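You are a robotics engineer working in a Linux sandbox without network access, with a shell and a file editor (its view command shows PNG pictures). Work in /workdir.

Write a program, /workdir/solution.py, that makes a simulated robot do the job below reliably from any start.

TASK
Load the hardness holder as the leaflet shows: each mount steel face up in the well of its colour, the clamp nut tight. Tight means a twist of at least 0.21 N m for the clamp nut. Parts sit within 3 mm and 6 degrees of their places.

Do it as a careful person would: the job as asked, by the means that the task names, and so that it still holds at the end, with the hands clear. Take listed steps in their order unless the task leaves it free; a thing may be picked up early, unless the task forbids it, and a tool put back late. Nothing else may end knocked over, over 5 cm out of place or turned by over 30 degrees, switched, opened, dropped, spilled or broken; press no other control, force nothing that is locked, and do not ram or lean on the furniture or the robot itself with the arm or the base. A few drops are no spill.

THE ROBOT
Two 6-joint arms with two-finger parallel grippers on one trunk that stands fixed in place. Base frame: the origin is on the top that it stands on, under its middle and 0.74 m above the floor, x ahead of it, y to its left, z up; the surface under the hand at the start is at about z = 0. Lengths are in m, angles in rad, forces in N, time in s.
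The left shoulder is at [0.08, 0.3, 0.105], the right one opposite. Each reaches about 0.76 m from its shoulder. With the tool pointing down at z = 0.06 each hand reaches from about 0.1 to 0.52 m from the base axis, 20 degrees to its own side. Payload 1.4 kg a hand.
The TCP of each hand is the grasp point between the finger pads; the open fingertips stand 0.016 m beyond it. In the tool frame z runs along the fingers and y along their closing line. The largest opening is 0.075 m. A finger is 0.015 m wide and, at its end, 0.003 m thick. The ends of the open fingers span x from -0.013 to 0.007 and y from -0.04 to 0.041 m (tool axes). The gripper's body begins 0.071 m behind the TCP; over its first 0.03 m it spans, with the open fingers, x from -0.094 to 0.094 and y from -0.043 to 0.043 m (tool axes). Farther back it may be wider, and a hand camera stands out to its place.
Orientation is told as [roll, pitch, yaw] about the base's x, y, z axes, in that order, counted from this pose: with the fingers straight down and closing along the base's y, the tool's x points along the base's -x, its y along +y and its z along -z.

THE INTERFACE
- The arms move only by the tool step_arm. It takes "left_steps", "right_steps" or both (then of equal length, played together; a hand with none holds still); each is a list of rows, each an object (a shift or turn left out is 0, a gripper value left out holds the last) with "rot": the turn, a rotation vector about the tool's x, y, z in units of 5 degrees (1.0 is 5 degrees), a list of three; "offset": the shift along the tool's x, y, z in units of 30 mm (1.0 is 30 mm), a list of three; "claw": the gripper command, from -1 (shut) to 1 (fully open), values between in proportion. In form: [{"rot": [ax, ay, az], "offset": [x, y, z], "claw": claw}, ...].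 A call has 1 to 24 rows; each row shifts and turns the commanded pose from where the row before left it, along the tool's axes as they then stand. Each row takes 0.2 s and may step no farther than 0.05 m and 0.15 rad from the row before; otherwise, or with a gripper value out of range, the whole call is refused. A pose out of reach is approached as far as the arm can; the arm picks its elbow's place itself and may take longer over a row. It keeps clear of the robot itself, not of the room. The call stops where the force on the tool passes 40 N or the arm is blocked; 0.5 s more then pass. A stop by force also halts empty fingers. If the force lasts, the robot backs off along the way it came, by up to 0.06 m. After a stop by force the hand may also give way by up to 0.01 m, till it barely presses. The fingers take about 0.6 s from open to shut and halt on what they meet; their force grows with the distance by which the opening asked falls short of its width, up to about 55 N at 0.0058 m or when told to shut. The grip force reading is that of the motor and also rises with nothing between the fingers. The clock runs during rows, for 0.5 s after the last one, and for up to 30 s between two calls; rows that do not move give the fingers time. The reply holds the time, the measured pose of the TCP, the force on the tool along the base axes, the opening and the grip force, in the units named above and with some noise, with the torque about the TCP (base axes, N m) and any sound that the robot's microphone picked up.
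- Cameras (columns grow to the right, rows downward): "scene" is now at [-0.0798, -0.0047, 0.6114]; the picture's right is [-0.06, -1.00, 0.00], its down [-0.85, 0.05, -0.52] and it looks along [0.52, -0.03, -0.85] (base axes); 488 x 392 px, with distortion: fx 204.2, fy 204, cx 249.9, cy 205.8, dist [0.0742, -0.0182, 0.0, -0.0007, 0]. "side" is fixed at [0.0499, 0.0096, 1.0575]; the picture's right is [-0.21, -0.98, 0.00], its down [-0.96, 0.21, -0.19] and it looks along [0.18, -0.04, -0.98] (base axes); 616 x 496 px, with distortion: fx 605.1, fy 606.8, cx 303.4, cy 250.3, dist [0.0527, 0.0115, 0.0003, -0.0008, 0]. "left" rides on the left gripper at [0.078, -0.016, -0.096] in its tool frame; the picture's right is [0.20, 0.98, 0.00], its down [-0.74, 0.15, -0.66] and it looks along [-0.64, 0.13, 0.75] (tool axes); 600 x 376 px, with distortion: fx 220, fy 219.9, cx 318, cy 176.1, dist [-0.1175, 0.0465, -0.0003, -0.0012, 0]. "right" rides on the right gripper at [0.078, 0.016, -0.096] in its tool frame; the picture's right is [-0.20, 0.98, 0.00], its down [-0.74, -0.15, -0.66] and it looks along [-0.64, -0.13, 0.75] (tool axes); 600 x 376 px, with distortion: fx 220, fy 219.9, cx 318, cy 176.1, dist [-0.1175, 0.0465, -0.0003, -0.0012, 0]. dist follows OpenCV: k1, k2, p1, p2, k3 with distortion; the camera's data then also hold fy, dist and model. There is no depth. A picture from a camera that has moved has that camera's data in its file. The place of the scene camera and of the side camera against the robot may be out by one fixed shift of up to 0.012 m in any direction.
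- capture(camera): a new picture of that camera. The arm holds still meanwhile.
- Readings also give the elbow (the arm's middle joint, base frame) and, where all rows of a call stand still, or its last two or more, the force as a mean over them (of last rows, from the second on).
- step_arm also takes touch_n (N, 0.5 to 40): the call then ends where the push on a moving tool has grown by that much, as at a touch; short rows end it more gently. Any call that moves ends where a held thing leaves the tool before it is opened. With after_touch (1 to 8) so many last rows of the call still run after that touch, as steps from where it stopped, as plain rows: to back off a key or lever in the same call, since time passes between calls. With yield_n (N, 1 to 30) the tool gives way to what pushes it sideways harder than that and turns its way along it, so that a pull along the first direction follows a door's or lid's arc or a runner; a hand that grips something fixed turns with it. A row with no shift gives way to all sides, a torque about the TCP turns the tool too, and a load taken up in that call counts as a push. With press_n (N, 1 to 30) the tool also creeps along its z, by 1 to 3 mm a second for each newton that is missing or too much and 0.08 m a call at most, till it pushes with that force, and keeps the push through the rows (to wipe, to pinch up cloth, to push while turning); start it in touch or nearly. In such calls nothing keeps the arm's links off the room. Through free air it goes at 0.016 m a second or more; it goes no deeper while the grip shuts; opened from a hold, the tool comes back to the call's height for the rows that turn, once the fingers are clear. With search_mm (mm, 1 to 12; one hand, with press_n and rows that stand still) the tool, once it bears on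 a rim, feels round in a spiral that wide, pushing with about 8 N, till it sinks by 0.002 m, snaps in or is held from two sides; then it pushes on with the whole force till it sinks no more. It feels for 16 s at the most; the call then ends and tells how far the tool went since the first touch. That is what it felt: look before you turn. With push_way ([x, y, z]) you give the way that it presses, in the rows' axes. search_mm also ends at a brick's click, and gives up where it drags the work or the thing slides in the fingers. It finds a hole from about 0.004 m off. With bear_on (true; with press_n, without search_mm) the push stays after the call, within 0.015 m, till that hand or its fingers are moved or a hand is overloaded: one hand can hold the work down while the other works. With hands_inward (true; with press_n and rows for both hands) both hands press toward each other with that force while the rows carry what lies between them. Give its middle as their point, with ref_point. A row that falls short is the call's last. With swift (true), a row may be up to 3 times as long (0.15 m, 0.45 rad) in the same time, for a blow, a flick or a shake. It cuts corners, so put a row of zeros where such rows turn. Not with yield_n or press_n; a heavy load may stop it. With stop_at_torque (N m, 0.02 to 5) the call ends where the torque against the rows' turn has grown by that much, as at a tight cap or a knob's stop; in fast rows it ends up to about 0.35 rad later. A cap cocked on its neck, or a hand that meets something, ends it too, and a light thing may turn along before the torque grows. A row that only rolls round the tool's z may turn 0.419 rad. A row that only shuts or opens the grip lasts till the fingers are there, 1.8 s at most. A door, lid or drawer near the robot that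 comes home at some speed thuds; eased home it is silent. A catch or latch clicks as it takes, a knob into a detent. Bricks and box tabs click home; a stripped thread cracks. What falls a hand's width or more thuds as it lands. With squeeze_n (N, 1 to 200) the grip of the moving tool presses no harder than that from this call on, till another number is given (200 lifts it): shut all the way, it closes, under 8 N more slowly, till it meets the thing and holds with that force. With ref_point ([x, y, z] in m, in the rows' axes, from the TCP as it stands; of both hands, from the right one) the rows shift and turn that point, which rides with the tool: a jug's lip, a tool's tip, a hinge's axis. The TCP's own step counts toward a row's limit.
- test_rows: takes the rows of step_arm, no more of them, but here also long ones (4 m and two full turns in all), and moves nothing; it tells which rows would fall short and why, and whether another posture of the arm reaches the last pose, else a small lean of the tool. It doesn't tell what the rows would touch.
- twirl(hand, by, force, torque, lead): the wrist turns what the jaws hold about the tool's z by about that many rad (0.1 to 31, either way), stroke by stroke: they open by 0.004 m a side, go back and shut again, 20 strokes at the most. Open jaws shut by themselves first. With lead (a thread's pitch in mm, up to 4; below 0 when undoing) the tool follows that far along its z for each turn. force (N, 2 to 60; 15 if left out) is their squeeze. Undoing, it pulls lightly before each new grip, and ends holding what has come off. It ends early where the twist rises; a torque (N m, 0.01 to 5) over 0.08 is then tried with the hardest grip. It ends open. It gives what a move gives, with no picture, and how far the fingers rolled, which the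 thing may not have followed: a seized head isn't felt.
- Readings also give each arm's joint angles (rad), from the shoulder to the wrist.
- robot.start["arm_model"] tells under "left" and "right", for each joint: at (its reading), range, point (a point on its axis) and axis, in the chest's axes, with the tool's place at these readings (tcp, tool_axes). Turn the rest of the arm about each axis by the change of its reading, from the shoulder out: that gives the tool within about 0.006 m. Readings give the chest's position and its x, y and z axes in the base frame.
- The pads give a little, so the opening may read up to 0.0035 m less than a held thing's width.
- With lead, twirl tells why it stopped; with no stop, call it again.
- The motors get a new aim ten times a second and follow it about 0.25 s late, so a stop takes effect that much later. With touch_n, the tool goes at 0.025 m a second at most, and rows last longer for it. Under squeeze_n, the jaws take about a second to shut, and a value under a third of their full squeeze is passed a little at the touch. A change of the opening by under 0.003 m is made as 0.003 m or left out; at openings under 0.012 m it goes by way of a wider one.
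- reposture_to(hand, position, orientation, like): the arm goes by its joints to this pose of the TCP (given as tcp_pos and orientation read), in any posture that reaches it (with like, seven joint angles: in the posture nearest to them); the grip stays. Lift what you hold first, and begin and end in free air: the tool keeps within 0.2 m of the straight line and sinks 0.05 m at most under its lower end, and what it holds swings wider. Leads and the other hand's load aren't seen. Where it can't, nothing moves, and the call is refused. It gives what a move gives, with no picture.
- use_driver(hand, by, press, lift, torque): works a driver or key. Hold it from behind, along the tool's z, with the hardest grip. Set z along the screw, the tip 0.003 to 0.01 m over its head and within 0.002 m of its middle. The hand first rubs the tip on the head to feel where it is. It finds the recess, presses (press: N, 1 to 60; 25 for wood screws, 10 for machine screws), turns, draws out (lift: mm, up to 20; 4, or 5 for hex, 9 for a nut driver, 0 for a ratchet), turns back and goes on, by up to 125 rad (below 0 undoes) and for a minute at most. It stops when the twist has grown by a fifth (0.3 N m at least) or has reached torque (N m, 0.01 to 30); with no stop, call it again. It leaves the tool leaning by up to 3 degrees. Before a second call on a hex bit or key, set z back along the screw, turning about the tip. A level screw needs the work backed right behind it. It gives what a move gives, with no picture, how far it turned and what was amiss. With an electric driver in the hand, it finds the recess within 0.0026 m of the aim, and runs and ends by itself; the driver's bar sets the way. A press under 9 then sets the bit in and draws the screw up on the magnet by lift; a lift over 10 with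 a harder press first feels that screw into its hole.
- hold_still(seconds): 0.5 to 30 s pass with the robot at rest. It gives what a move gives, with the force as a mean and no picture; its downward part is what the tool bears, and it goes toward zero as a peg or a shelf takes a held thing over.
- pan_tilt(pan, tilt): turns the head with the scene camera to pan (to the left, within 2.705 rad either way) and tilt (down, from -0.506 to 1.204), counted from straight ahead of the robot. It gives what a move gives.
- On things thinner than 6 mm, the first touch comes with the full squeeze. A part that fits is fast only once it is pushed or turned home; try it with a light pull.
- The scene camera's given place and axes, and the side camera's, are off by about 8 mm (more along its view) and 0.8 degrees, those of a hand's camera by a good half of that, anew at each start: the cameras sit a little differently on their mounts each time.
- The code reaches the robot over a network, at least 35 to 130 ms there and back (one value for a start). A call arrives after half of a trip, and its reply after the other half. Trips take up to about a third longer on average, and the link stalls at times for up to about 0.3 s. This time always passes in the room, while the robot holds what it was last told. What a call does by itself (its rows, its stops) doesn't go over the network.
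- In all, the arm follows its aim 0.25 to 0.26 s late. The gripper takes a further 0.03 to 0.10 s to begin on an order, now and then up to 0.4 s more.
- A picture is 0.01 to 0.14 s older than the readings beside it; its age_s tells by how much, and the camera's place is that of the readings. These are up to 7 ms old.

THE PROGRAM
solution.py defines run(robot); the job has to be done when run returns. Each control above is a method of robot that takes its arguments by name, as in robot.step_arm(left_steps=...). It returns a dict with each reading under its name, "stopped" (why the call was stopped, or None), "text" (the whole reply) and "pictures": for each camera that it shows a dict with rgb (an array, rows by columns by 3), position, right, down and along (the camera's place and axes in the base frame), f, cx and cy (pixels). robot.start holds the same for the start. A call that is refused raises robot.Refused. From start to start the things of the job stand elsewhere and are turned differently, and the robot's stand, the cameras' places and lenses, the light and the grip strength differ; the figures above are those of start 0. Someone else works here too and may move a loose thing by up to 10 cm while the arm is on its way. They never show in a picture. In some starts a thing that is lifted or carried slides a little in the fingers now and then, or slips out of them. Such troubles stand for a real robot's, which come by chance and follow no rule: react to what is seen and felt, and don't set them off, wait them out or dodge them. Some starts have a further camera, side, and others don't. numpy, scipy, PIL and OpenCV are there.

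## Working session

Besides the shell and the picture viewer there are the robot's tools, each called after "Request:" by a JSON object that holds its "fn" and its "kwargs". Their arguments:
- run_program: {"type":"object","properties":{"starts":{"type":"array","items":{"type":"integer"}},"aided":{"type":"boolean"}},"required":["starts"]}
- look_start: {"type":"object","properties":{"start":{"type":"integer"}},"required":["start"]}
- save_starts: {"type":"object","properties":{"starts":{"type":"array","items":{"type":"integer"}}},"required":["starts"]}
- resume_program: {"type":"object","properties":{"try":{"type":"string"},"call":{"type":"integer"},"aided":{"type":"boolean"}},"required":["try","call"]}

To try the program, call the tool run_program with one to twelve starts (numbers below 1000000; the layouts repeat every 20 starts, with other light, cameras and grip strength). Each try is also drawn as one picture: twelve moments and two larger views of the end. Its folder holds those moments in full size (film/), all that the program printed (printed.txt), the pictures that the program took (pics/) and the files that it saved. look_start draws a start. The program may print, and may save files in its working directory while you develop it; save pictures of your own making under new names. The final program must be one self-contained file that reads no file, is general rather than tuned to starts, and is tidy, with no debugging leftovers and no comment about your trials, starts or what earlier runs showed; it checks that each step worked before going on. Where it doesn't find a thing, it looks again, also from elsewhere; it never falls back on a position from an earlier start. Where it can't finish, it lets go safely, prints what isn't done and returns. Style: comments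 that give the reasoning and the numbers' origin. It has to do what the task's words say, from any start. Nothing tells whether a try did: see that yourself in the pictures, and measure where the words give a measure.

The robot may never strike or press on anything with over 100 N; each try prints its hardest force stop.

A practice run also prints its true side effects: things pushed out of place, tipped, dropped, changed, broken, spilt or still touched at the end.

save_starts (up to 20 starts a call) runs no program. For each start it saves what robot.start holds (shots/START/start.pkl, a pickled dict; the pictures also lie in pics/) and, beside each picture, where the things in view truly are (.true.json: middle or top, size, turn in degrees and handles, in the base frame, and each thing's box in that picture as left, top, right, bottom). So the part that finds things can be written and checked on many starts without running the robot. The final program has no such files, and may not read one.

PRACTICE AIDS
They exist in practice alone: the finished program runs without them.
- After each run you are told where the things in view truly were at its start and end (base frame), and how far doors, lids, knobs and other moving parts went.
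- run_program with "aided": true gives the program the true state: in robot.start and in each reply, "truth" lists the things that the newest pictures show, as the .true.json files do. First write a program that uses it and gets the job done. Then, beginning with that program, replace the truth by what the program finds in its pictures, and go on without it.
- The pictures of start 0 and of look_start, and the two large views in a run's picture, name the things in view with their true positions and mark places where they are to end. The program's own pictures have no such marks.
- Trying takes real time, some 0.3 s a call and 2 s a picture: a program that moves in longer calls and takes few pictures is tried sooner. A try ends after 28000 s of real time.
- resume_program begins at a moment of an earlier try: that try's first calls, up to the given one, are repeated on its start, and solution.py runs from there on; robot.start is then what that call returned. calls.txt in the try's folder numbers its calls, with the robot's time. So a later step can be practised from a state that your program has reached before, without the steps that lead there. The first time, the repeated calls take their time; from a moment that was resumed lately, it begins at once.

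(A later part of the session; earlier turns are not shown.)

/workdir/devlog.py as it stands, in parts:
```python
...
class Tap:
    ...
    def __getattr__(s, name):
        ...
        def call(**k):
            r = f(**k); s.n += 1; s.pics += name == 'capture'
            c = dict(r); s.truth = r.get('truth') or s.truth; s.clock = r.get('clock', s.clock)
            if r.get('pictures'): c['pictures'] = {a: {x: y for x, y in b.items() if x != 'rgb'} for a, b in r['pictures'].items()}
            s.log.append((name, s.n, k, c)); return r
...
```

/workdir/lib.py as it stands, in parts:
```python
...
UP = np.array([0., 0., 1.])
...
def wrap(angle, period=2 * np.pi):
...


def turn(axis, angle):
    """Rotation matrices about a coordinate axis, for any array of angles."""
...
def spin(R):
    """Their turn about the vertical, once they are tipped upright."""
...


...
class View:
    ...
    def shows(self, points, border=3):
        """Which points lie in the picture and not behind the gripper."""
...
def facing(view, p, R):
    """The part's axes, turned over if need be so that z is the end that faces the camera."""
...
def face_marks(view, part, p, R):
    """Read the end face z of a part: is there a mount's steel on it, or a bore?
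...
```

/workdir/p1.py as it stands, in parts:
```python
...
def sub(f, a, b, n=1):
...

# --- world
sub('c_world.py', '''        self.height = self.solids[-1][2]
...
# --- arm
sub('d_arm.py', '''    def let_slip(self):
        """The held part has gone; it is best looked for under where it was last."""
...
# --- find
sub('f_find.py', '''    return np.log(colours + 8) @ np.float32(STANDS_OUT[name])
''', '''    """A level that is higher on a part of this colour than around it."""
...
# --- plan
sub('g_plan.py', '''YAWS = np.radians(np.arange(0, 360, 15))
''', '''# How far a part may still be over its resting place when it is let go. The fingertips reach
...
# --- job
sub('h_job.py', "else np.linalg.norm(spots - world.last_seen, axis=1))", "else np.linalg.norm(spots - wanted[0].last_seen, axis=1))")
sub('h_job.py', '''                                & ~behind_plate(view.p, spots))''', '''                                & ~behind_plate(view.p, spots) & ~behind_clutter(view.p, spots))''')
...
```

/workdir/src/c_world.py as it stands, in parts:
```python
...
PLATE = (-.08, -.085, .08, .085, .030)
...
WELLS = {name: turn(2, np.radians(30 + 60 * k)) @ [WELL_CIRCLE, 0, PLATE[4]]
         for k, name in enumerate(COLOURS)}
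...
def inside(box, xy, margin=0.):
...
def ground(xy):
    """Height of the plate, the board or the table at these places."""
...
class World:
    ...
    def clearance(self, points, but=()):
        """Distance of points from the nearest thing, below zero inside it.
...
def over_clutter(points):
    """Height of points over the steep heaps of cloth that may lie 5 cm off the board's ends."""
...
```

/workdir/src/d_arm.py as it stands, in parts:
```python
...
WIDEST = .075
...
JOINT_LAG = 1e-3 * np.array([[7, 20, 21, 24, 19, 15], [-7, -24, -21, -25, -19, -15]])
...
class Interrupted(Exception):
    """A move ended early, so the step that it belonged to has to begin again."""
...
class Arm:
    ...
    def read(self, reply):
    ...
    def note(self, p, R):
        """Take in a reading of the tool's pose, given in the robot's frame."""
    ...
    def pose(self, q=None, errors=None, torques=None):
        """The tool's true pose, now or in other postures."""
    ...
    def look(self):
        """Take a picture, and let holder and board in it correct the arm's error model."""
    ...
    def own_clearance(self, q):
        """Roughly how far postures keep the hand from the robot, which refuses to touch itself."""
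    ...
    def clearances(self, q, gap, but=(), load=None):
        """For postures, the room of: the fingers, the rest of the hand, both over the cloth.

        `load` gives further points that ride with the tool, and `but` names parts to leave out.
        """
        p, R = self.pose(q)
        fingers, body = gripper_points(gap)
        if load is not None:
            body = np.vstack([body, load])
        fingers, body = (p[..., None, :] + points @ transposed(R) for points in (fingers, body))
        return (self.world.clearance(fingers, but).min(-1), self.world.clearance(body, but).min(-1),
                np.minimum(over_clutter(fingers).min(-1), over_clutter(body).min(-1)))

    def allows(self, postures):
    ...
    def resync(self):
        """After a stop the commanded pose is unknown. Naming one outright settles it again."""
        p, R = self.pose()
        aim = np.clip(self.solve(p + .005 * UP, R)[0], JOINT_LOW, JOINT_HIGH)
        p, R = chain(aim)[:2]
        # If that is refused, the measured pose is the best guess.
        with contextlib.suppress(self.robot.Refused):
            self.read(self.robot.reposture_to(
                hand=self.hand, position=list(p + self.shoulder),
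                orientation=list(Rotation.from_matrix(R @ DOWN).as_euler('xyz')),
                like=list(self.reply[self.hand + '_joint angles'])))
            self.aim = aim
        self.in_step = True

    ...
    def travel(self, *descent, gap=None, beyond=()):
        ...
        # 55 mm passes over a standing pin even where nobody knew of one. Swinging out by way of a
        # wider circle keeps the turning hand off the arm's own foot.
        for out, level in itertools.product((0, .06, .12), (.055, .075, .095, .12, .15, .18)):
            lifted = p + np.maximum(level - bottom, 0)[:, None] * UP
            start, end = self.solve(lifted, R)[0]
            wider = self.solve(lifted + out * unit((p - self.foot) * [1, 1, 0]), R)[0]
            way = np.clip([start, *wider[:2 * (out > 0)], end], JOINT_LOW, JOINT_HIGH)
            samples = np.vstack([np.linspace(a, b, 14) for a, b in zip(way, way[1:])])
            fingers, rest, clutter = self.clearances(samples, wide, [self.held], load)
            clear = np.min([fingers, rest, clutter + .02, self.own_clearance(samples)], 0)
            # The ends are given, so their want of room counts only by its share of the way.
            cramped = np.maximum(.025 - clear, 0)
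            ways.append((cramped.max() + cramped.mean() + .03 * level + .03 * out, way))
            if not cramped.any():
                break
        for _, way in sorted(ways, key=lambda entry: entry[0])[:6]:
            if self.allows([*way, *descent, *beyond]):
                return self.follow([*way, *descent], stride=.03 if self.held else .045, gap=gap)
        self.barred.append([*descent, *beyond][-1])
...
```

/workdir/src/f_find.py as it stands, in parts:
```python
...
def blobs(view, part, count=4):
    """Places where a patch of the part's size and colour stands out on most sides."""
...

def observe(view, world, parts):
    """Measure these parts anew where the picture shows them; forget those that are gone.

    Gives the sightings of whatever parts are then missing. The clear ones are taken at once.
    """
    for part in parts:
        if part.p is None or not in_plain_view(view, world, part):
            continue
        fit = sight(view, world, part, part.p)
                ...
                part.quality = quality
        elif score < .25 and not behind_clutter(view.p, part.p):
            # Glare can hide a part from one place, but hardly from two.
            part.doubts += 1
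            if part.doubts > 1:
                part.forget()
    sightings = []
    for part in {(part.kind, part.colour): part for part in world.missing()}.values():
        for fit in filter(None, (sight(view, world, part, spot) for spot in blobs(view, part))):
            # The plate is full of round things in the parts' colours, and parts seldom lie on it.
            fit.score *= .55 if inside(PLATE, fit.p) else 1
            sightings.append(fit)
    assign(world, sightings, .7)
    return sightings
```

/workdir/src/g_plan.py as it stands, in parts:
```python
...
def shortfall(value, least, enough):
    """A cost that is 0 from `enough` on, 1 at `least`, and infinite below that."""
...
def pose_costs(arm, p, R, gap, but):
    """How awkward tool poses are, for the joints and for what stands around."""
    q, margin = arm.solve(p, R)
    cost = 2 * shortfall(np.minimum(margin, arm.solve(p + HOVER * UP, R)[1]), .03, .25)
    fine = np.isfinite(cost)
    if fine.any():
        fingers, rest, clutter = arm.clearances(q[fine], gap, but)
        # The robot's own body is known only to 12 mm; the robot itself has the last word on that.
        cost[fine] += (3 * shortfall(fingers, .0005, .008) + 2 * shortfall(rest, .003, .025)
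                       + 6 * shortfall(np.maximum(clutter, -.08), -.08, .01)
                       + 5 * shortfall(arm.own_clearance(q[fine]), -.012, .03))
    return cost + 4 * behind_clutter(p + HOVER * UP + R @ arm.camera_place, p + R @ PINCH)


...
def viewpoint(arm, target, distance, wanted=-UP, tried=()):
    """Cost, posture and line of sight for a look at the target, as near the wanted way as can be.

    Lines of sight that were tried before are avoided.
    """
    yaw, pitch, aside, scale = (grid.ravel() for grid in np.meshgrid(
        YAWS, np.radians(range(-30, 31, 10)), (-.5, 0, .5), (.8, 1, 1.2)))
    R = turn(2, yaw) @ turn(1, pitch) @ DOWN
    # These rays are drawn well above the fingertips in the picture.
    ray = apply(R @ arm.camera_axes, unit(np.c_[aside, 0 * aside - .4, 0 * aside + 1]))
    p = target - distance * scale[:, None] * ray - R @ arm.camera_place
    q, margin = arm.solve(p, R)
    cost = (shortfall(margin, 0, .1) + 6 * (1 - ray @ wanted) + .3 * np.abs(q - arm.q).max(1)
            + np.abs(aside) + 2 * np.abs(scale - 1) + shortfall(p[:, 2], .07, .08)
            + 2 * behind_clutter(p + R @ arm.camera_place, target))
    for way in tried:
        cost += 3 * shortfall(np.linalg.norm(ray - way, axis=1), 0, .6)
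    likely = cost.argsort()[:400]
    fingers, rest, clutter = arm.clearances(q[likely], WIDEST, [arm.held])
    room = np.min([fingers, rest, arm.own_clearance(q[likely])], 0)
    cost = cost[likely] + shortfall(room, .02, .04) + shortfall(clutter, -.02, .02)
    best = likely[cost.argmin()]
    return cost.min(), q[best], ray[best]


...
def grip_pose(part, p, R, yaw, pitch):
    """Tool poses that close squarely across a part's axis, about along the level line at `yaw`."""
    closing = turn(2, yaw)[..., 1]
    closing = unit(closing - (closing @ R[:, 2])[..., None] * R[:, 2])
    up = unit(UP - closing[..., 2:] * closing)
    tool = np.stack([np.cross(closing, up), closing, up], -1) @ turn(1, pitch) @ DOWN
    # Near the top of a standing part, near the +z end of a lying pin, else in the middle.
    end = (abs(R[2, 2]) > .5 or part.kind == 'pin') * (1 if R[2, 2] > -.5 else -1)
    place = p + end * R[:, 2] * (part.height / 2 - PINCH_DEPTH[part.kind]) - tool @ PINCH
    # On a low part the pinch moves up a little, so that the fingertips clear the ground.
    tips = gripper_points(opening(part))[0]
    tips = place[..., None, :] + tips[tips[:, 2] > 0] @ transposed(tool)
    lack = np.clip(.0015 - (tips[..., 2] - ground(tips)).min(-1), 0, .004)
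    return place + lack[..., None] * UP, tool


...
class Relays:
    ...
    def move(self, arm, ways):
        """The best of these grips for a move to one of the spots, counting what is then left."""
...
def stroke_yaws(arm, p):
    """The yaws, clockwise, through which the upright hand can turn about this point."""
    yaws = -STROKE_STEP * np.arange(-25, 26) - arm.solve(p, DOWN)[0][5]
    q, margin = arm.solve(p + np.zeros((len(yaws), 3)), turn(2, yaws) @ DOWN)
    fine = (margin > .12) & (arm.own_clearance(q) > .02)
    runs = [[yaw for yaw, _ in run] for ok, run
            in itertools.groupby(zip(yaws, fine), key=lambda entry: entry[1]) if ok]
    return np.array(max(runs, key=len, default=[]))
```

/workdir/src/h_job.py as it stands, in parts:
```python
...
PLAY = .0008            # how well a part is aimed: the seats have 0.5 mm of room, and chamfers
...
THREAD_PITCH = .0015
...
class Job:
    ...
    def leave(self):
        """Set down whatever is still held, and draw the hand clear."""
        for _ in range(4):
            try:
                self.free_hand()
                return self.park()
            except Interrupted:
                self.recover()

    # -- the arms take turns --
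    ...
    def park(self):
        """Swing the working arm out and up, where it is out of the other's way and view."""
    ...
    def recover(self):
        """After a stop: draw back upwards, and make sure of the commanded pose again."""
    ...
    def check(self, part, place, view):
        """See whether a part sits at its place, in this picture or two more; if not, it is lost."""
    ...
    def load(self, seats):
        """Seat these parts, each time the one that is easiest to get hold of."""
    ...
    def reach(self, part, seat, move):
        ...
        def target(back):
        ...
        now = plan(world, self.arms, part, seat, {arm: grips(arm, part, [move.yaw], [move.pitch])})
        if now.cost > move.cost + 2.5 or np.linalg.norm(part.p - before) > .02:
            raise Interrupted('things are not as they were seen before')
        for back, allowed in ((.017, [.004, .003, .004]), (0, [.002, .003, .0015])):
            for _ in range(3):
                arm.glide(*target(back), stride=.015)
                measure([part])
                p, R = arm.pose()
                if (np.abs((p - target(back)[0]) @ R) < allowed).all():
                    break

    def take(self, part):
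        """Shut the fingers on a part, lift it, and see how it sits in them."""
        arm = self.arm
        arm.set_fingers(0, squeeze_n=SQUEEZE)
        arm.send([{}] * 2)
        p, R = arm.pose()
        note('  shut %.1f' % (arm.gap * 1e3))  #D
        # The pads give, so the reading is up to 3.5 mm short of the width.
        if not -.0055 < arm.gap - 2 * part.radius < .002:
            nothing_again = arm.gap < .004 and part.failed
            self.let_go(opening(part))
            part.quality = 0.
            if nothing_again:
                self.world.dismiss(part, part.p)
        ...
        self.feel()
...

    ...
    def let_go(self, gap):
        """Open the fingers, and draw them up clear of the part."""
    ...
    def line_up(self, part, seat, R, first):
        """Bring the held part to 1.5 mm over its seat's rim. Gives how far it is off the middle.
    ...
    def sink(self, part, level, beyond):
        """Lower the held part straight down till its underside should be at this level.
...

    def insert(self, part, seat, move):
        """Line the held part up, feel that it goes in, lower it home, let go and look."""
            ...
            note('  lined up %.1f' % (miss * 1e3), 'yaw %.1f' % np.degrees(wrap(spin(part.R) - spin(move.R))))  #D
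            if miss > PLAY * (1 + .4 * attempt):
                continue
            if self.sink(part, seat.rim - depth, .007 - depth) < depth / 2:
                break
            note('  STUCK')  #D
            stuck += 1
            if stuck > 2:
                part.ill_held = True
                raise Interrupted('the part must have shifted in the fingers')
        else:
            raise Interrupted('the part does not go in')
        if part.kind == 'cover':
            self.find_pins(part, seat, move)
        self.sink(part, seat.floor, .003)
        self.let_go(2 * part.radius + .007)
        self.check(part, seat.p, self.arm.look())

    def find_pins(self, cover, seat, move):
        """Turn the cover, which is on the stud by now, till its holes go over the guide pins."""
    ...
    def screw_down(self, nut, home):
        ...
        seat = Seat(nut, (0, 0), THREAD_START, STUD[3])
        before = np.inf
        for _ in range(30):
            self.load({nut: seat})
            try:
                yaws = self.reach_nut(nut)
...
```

```bash
cd /workdir; export OMP_NUM_THREADS=1 OPENBLAS_NUM_THREADS=1; awk '$1>=583 && $1<=660' runs/019_start76/out.txt | cut -c1-180 | sed 's/true([^)]*)//' | grep -v pick | head -32;  awk '$1>=60 && $1<=104' runs/019_start76/out.txt | cut -c1-180 | grep -B2 "STUCK\|check"; grep -c STUCK runs/019_start*/out.txt | tr '\n' ' '; grep -h twists runs/019_start*/out.txt | cut -c1-250
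```

```text
583   check 0.92 28 [-0.2 -0.  -0.1]
583 SEATED green (46.5 27.0 31.9 T0 y1) q1.0 seen 
583   check 0.80 22 [ 0.2 -0.3 -0.1]
583 SEATED blue (0.2 53.7 31.9 T0 y-0) q1.0 seen 
583   check 0.76 30 [-0.3 -0.3 -0. ]
583 SEATED yellow (-47.1 26.7 32.0 T0 y-0) q1.0 seen 
583   check 0.68 30 [-0.   0.1 -0. ]
583 SEATED white (-46.8 -26.9 32.0 T0 y-1) q1.0 seen 
583   check 0.65 30 [-0.1 -0.2  0. ]
583 SEATED black (-0.1 -54.2 32.0 T0 y0) q1.0 seen 
583   check 0.94 22 [ 0.2  0.2 -0. ]
583 SEATED red (47.0 -26.8 32.0 T0 y-1) q1.0 seen 
583 plan first (-109.7 114.5 17.0 T0 y0) q4.1   right cost 0.2 yaw 120 pitch -8 FINAL [66.  0. 39.] T0
592   shut 10.5
593   feel first (-110.4 117.6 16.4 T0 y0) q1.0   fix 0.69/102 sup 0.96 grip [ 0.5 -0.5 20.7] [-8. -0.] gap 10.5 F [ 0.2 -1.3  4.4]
595   feel first (-109.9 118.2 44.9 T0 y-0) q1.0   fix 0.89/116 sup 0.99 grip [ 0.3 -0.6 20.8] [-8. -0.] gap 10.5 F [ 0.7 -1.  -2.6]
595 put first (-109.9 118.2 44.9 T0 y-0) q1.0   right cost 0.1 yaw 0 pitch 0 FINAL [66.  0. 39.] T0
597   feel first (70.5 -6.3 57.7 T1 y-76) q1.0   fix 0.94/269 sup 0.98 grip [ 0.2 -0.5 21. ] [-8. -0.] gap 10.5 F [1.2 1.  0.6]
600   feel first (66.0 1.1 53.0 T0 y-75) q1.0   fix 0.93/262 sup 0.91 grip [ 0.2 -0.5 21.1] [-8. -0.] gap 10.5 F [3.  2.3 0.1]
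602   feel first (65.6 0.7 46.6 T0 y-75) q1.0   fix 0.93/255 sup 0.86 grip [ 0.1 -0.9 21. ] [-8. -0.] gap 10.5 F [ 3.2  2.8 -0.2]
602   lined up 0.8 yaw 0.3
604   feel first (65.3 0.6 44.6 T0 y-75) q1.0   fix 0.91/256 sup 0.83 grip [-0.  -1.  21.1] [-8. -0.] gap 10.5 F [ 3.   1.1 10.5]
604   STUCK
608   feel first (67.5 -1.0 55.5 T0 y-75) q1.0   fix 0.94/265 sup 0.95 grip [-0.  -0.6 21.3] [-8. -0.] gap 10.5 F [-0.7  0.3  1.2]
610   feel first (65.9 -1.5 47.3 T0 y-75) q1.0   fix 0.92/256 sup 0.89 grip [-0.1 -0.8 21.3] [-8. -0.] gap 10.5 F [-1.1 -1.   0.9]
610   lined up 1.6 yaw -0.0
614   feel first (66.9 -0.7 54.0 T0 y-75) q1.0   fix 0.93/261 sup 0.88 grip [-0.  -0.7 21.4] [-8. -0.] gap 10.5 F [-0.6  0.4  0.3]
616   feel first (67.0 -0.4 49.7 T0 y-75) q1.0   fix 0.93/259 sup 0.88 grip [-0.  -0.6 21.4] [-8. -0.] gap 10.5 F [-0.2 -0.1  0.6]
616   lined up 1.1 yaw -0.1
618   feel first (66.1 -1.7 44.3 T0 y-75) q1.0   fix 0.93/255 sup 0.90 grip [ 0.2 -0.9 21.4] [-8. -0.] gap 10.5 F [-0.9 -0.1  6.9]
618   STUCK
622   feel first (68.8 -1.9 54.5 T1 y-76) q1.0   fix 0.94/261 sup 0.97 grip [-0.1 -0.6 21.3] [-8. -0.] gap 10.5 F [ 1.  -0.8  1.6]
81   lined up 1.7 yaw 0.1
83   feel green (45.6 28.0 40.3 T0 y0) q1.0 seen true(45 26 39 T5 y0) fix 0.73/386 sup 0.72 grip [-0.2 -0.2 13.9] [-13.1  -0.2] gap 28.7 F [ 1.   0.  10.2]
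83   STUCK
--
89   lined up 1.5 yaw 0.0
91   feel green (46.5 27.9 39.3 T0 y-0) q1.0 seen true(47 25 39 T6 y0) fix 0.72/390 sup 0.64 grip [ 0.3 -0.7 14.3] [-13.1  -0.2] gap 28.7 F [-0.3  2.   9.2]
91   STUCK
--
99   feel green (46.9 28.8 33.1 T0 y1) q1.0 seen true(47 28 32 T1 y1) fix 0.74/388 sup 0.90 grip [-1.4 -0.2 14.7] [-8.3 -0.3] gap 28.7 F [0.3 0.5 5.7]
101   feel green (46.9 28.6 33.0 T0 y1) q1.0 seen true(47 28 32 T1 y1) fix 0.72/391 sup 0.90 grip [-1.3 -0.2 14.7] [-8.3 -0.3] gap 28.7 F [ 0.7 -0.9  8.7]
104   check 0.78 34 [-0.2  0.4 -0.2]
runs/019_start62/out.txt:0 runs/019_start63/out.txt:3 runs/019_start66/out.txt:3 runs/019_start67/out.txt:1 runs/019_start68/out.txt:2 runs/019_start69/out.txt:1 runs/019_start70/out.txt:2 runs/019_start72/out.txt:8 runs/019_start73/out.txt:1 runs/019_start76/out.txt:6 575   twists [ 0.  0.  9. 10. 11. 15. 12. 14. 19. 22. 20. 24. 29. 21. 28. 31. 31. 36. 36. 37. 39. 37. 36. 30. 23. 16. -3. 11. 32. 42. 44.]
628   twists [  0.   0.  17.  19.  21.  21.  24.  26.  31.  31.  32.  35.  37.  29.  27.  21. -12.  -1.   8.  35.  34.  46.  44.]
540   twists [ 0.  0. 23. 38. 49. 47.]
629   twists [ 0.  0.  6. 10. 10. 13. 15. 14. 13. 16. 19. 23. 21. 25. 29. 28. 30. 33. 34. 35. 47. 40. 41. 40. 47. 53.]
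557   twists [ 0.  0. 16. 39. 40. 44. 53.]
4949   twists [  0.   0.  26.  28.  23.  20. -10.   1.  25.  33.  38.  42.  48.]
610   twists [ 0.  0.  7. 10.  6.  8. 16. 13. 16. 24. 26. 21. 27. 28. 25. 31. 34. 29. 26. 18.  1. 23. 31. 28. 29. 35. 33. 37. 41. 44. 42.]
893   twists [ 0.  0. 32. 40. 46. 54.]
```

```bash
cd /workdir; export OMP_NUM_THREADS=1 OPENBLAS_NUM_THREADS=1; cat > p3.py <<'EOF'
exec(open('p1.py').read().split('# --- world')[0])
# cloth
sub('d_arm.py', '''        """For postures, the room of: the fingers, the rest of the hand, both over the cloth.
''', '''        """For postures, the room of the fingers and of the rest of the hand; then over the cloth.
''')
sub('d_arm.py', '''        return (self.world.clearance(fingers, but).min(-1), self.world.clearance(body, but).min(-1),
                np.minimum(over_clutter(fingers).min(-1), over_clutter(body).min(-1)))
''', '''        return ([self.world.clearance(points, but).min(-1) for points in (fingers, body)],
                [over_clutter(points).min(-1) for points in (fingers, body)])
''')
sub('d_arm.py', '''            fingers, rest, clutter = self.clearances(samples, wide, [self.held], load)
            clear = np.min([fingers, rest, clutter + .02, self.own_clearance(samples)], 0)
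''', '''            room, clutter = self.clearances(samples, wide, [self.held], load)
            clear = np.min([*room, *np.add(clutter, .02), self.own_clearance(samples)], 0)
''')
sub('g_plan.py', '''        fingers, rest, clutter = arm.clearances(q[fine], gap, but)
        # The robot's own body is known only to 12 mm; the robot itself has the last word on that.
        cost[fine] += (3 * shortfall(fingers, .0005, .008) + 2 * shortfall(rest, .003, .025)
                       + 6 * shortfall(np.maximum(clutter, -.08), -.08, .01)
                       + 5 * shortfall(arm.own_clearance(q[fine]), -.012, .03))
''', '''        (fingers, rest), clutter = arm.clearances(q[fine], gap, but)
        # The robot's own body is known only to 12 mm; the robot itself has the last word on that.
        cost[fine] += (3 * shortfall(fingers, .0005, .008) + 2 * shortfall(rest, .003, .025)
                       + 5 * shortfall(arm.own_clearance(q[fine]), -.012, .03))
        # Cloth that gets between the fingers is carried off; the hand's body only dents it.
        cost[fine] += (30 * shortfall(np.maximum(clutter[0], -.06), -.06, .03)
                       + 12 * shortfall(np.maximum(clutter[1], -.1), -.1, .01))
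''')
sub('g_plan.py', '''    fingers, rest, clutter = arm.clearances(q[likely], WIDEST, [arm.held])
    room = np.min([fingers, rest, arm.own_clearance(q[likely])], 0)
    cost = cost[likely] + shortfall(room, .02, .04) + shortfall(clutter, -.02, .02)
''', '''    room, clutter = arm.clearances(q[likely], WIDEST, [arm.held])
    room = np.min([*room, arm.own_clearance(q[likely])], 0)
    cost = cost[likely] + shortfall(room, .02, .04) + shortfall(np.min(clutter, 0), 0, .02)
''')
# washer
sub('g_plan.py', '''    # On a low part the pinch moves up a little, so that the fingertips clear the ground.
''', '''    # On a low part the pinch moves up a little, so that the fingertips clear the ground. Of the
    # washer's 4 mm, they cannot spare more than 0.5.
''')
sub('g_plan.py', '''    lack = np.clip(.0015 - (tips[..., 2] - ground(tips)).min(-1), 0, .004)
''', '''    spare = .0005 if part.kind == 'washer' else .0015
    lack = np.clip(spare - (tips[..., 2] - ground(tips)).min(-1), 0, .004)
''')
# strokes
sub('g_plan.py', "fine = (margin > .12) &", "fine = (margin > .005) &")
# resync
sub('d_arm.py', '''        """After a stop the commanded pose is unknown. Naming one outright settles it again."""
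        p, R = self.pose()
''', '''        """Name the commanded pose outright. Rows are relative, so the count of it can go astray.

        It does after a stop, also one of the other arm; the lags then take up part of the error.
        """
        self.lag -= (self.lag - JOINT_LAG).mean(0)
        p, R = self.pose()
''')
sub('h_job.py', '''            self.park()
        self.arm, tried = arm, []
''', '''            self.park()
            arm.resync()
        self.arm, tried = arm, []
''')
sub('h_job.py', '''                if (np.abs((p - target(back)[0]) @ R) < allowed).all():
                    break
''', '''                miss = (np.abs((p - target(back)[0]) @ R) / allowed).max()
                if miss < 1:
                    break
            if miss > 2.5:
                arm.in_step = False
                raise Interrupted('something holds the hand back')
''')
sub('h_job.py', '''            if miss > PLAY * (1 + .4 * attempt):
                continue
''', '''            if miss > PLAY * (1 + .4 * attempt):
                if attempt == 3:
                    self.arm.in_step = False
                    self.recover()
                continue
''')
sub('h_job.py', '''            if stuck > 2:
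                part.ill_held = True
                raise Interrupted('the part must have shifted in the fingers')
        else:
            raise Interrupted('the part does not go in')
        if part.kind == 'cover':
            self.find_pins(part, seat, move)
        self.sink(part, seat.floor, .003)
        self.let_go(2 * part.radius + .007)
        self.check(part, seat.p, self.arm.look())
''', '''@@''')
s = open('src/h_job.py').read()
i, j = s.index('    def insert(self'), s.index('@@') + 2
s = s[:i] + '''    def enter(self, part, seat, move):
        """Line the held part up, and feel that it goes over the rim. False if it will not."""
        depth, stuck = min(seat.rim - seat.floor, .006), 0
        for attempt in range(8):
            miss = self.line_up(part, seat, move.R, attempt == 0)
            note('  lined up %.1f' % (miss * 1e3), 'yaw %.1f' % np.degrees(wrap(spin(part.R) - spin(move.R))))  #D
            if miss < PLAY * (1 + .4 * attempt):
                if self.sink(part, seat.rim - depth, .007 - depth) < depth / 2:
                    return True
                note('  STUCK')  #D
                stuck += 1
                if stuck > 2:
                    break
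            elif attempt == 3:
                self.arm.in_step = False
                self.recover()
        return False

    def insert(self, part, seat, move):
        """Enter the held part, lower it home, let go and look."""
        if not self.enter(part, seat, move):
            part.ill_held = True        # so it is set down and taken afresh
            raise Interrupted('the part does not go in')
        if part.kind == 'cover':
            self.find_pins(part, seat, move)
        self.sink(part, seat.floor, .003)
        self.let_go(2 * part.radius + .007)
        self.check(part, seat.p, self.arm.look())
''' + s[j:]
open('src/h_job.py', 'w').write(s)
sub('h_job.py', "nothing_again = arm.gap < .004 and part.failed", "nothing_again = arm.gap < .004 and len(part.failed) > 1")
# nut budget
sub('h_job.py', '''        before = np.inf
        for _ in range(30):
            self.load({nut: seat})
''', '''        before, heights = np.inf, []
        # It is given up when 8 strokes have not brought it down by a third of a turn.
        while len(heights) < 9 or min(heights[-8:]) < min(heights[:-8]) - THREAD_PITCH / 3:
            self.load({nut: seat})
            heights.append(nut.p[2])
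''')
# on the plate
sub('f_find.py', '''        for fit in filter(None, (sight(view, world, part, spot) for spot in blobs(view, part))):
            # The plate is full of round things in the parts' colours, and parts seldom lie on it.
            fit.score *= .55 if inside(PLATE, fit.p) else 1
            sightings.append(fit)
''', '''        spots = list(blobs(view, part))
        if part.kind == 'mount' and view.shows(WELLS[part.colour]):
            spots.append(WELLS[part.colour] + .002 * UP)    # there it merges with its ring
        for fit in filter(None, (sight(view, world, part, spot) for spot in spots)):
            fit.score *= credit(view, part, fit)
            sightings.append(fit)
''')
sub('f_find.py', '''def observe(view''', '''def credit(view, part, fit):
    """How far to believe a sighting. The plate is full of round things in the parts' colours."""
    marks = part.kind == 'mount' and face_marks(view, part, fit.p, facing(view, fit.p, fit.R))
    if not inside(PLATE, fit.p) or (marks and marks[0] > .45):
        return 1
    # An empty well is much like a black part, and its ring somewhat like one of its colour.
    if min(np.linalg.norm((fit.p - well)[:2]) for well in WELLS.values()) < .012:
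        return .4 if part.colour == 'black' else .55
    return .7


def observe(view''')
EOF
python3 p3.py; python3 - <<'EOF'
s=open('/workdir/devlog.py').read()
s=s.replace("            r = f(**k); s.n += 1;","            if time.time() - s.t0 > 4200: raise RuntimeError('dev time limit')\n            r = f(**k); s.n += 1;")
open('/workdir/devlog.py','w').write(s)
EOF
./build.sh empty.py;  (python3 t14.py 'range(10)' > /tmp/a.txt 2>&1 &  python3 t14.py 'range(10,20)' > /tmp/b.txt 2>&1; wait); cat /tmp/a.txt /tmp/b.txt
```

```text
0 1s  |yel R0/0 |bla R0/0 |gre R0/0 |red R0/0 |blu R1/8 |whi R5/24 |pin L1/-16 |pin R0/0 |cov R0/0 |was R1/8 |nut L1/-16 [5, 36]
1 2s  |gre L0/8 |yel R0/0 |whi R0/0 |bla L1/-16 |red R0/0 |blu r7/24 R0/0 |pin L2/-16 |pin L1/16 |cov R0/0 |was R1/8 |nut L1/-16 [5, 36]
2 3s  |blu R0/0 |yel R0/0 |whi R0/0 |red R0/0 |bla R0/0 |gre l15/16~ l7/-40 R0/0 |pin R0/-8 |pin L2/16 |cov R0/0 |was R1/8 |nut L1/-16 [5, 36]
3 3s  |whi L1/8 |bla L1/-16 |red R0/0 |gre R0/-8 |blu R0/8 |yel l16/16~ r7/-40 R0/0 |pin R0/0 |pin R0/0 |cov R0/0 |was R1/8 |nut L1/-16 [5, 36]
4 2s  |gre L0/0 |yel L0/0 |bla L0/0 |red R0/8 |blu R3/16 |whi l9/32 L0/0 |pin L0/0 |pin R0/0 |cov R0/0 |was L0/8 |nut L0/-8 [35, 35]
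5 3s  |gre R0/0 |blu R0/0 |bla L2/-16 |yel l4/8 R0/0 |red R1/8 |whi L5/16 |pin L1/-16 |pin R0/0 |cov R0/0 |was R1/8 |nut R0/-8 [5, 36]
6 2s  |bla R0/8 |whi L1/-16 |red R0/0 |gre R2/8 |yel l5/16 R0/0 |blu R6/24 |pin L1/-16 |pin R0/0 |cov R0/0 |was R1/8 |nut R0/-8 [5, 36]
7 2s  |whi R0/0 |bla L1/-16 |red R0/0 |blu R1/8 |yel L2/0 |gre l5/16 R0/0 |pin R1/8 |pin R0/0 |cov R0/0 |was R1/8 |nut R0/-8 [5, 36]
8 2s  |gre L2/16 |blu R0/0 |whi R0/0 |red R0/0 |yel L2/8 |bla l5/16 R0/0 |pin R0/0 |pin L2/-16 |cov R0/0 |was R1/8 |nut L1/-16 [5, 36]
9 1s  |gre L0/0 |blu L0/0 |yel L0/0 |whi L0/0 |bla L0/-8 |red R0/8 |pin R0/0 |pin L0/-8 |cov R0/0 |was L0/8 |nut L0/-8 [35, 35]
10 1s  |gre L0/0 |blu R0/0 |yel L0/0 |bla L0/0 |red R0/0 |whi L4/24 |pin R0/0 |pin L0/0 |cov R0/0 |was L0/8 |nut L0/-8 [35, 35]
11 5s  |red L0/0 |bla L0/0 |yel L0/0 |blu r5/16 L0/0 |gre l16/16~ l7/-40 L0/0 |whi l6/-8 L0/0 |pin L0/0 |pin R1/8 |cov R0/-8 |was L0/0 |nut L0/-8 [35, 35]
12 3s  |gre L0/0 |bla L0/-8 |red R0/8 |blu R1/8 |yel l6/-8 R0/0 |whi l5/24 L0/0 |pin L0/0 |pin L0/0 |cov R0/0 |was L1/16 |nut R1/-16 [35, 35]
13 2s  |gre L0/-8 |blu R0/0 |yel L0/0 |bla R0/0 |whi L2/0 |red r7/24 R0/0 |pin L0/0 |pin L0/0 |cov R0/0 |was L0/8 |nut L0/-8 [35, 35]
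14 1s  |gre L0/0 |yel R0/0 |whi L0/0 |bla L0/-8 |red R0/0 |blu R6/16 |pin L0/0 |pin L0/0 |cov R0/0 |was L0/8 |nut L0/-8 [35, 35]
15 1s  |gre L0/0 |blu L0/0 |whi L0/0 |bla L0/0 |red L1/-8 |yel L3/16 |pin L0/0 |pin L1/16 |cov R0/0 |was L0/8 |nut L0/-8 [35, 35]
16 3s  |blu L0/0 |yel L0/0 |whi L0/0 |red R0/0 |gre L0/-8 |bla l16/16~ r7/-32 R0/0 |pin R0/0 |pin L0/0 |cov R0/0 |was L0/8 |nut L1/-16 [35, 35]
17 1s  |gre L0/0 |blu L0/0 |yel L0/0 |bla L0/-8 |red R2/16 |whi L5/16 |pin L0/0 |pin L0/0 |cov R0/0 |was L0/8 |nut L0/-8 [35, 35]
18 1s  |blu R0/0 |yel L0/0 |whi L1/-16 |bla L2/-24 |red R0/0 |gre R0/-8 |pin L0/8 |pin L2/16 |cov R0/0 |was R1/8 |nut R0/-8 [5, 36]
19 1s  |gre L1/-8 |yel L0/-8 |whi R0/0 |bla L1/16 |red R0/0 |blu R1/8 |pin L0/-8 |pin L2/24 |cov R0/0 |was R1/8 |nut R0/8 [5, 36]
```

```bash
cd /workdir; ls; wc -l src/*.py solution.py; cat build.sh
```

```text
__pycache__
build.sh
dev_res.py
devlog.py
ds.py
e10.py
e11.py
e2.py
e3.py
e4.py
e5.py
e6.py
e7.py
e8.py
e9.py
empty.py
explib.py
fing0.py
fing1.py
geo1.py
geo10.py
geo2.py
geo3.py
geo4.py
geo5.py
geo6.py
geo7.py
geo8.py
geo9.py
kin.py
kin0.py
lib.py
mock.py
mont.py
p1.py
p2.py
p3.py
pics
replay.py
rerun.py
res.py
runs
sh.py
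shots
show.py
solution.py
src
src_v1
src_v2
st.py
start0
t1.py
t10.py
t11.py
t12.py
t13.py
t14.py
t15.py
t16.py
t17.py
t18.py
t19.py
t2.py
t20.py
t21.py
t22.py
t23.py
t24.py
t25.py
t26.py
t27.py
t28.py
t29.py
t3.py
t4.py
t5.py
t6.py
t7.py
t8.py
t9.py
v
vis0.py
vs.py
   134 src/a_geom.py
   132 src/b_vision.py
   242 src/c_world.py
   419 src/d_arm.py
   153 src/e_track.py
   227 src/f_find.py
   249 src/g_plan.py
   612 src/h_job.py
    11 src/w_run.py
  2264 solution.py
  4443 total
#!/bin/bash
# build.sh [dev file]: joins src into solution.py; with no dev file, the clean program
cd /workdir; cat src/[a-w]_*.py > lib.py
if [ -n "$1" ]; then cat lib.py devlog.py $1 > solution.py; else grep -v '#D$' lib.py > solution.py; fi; python3 -m py_compile solution.py
```

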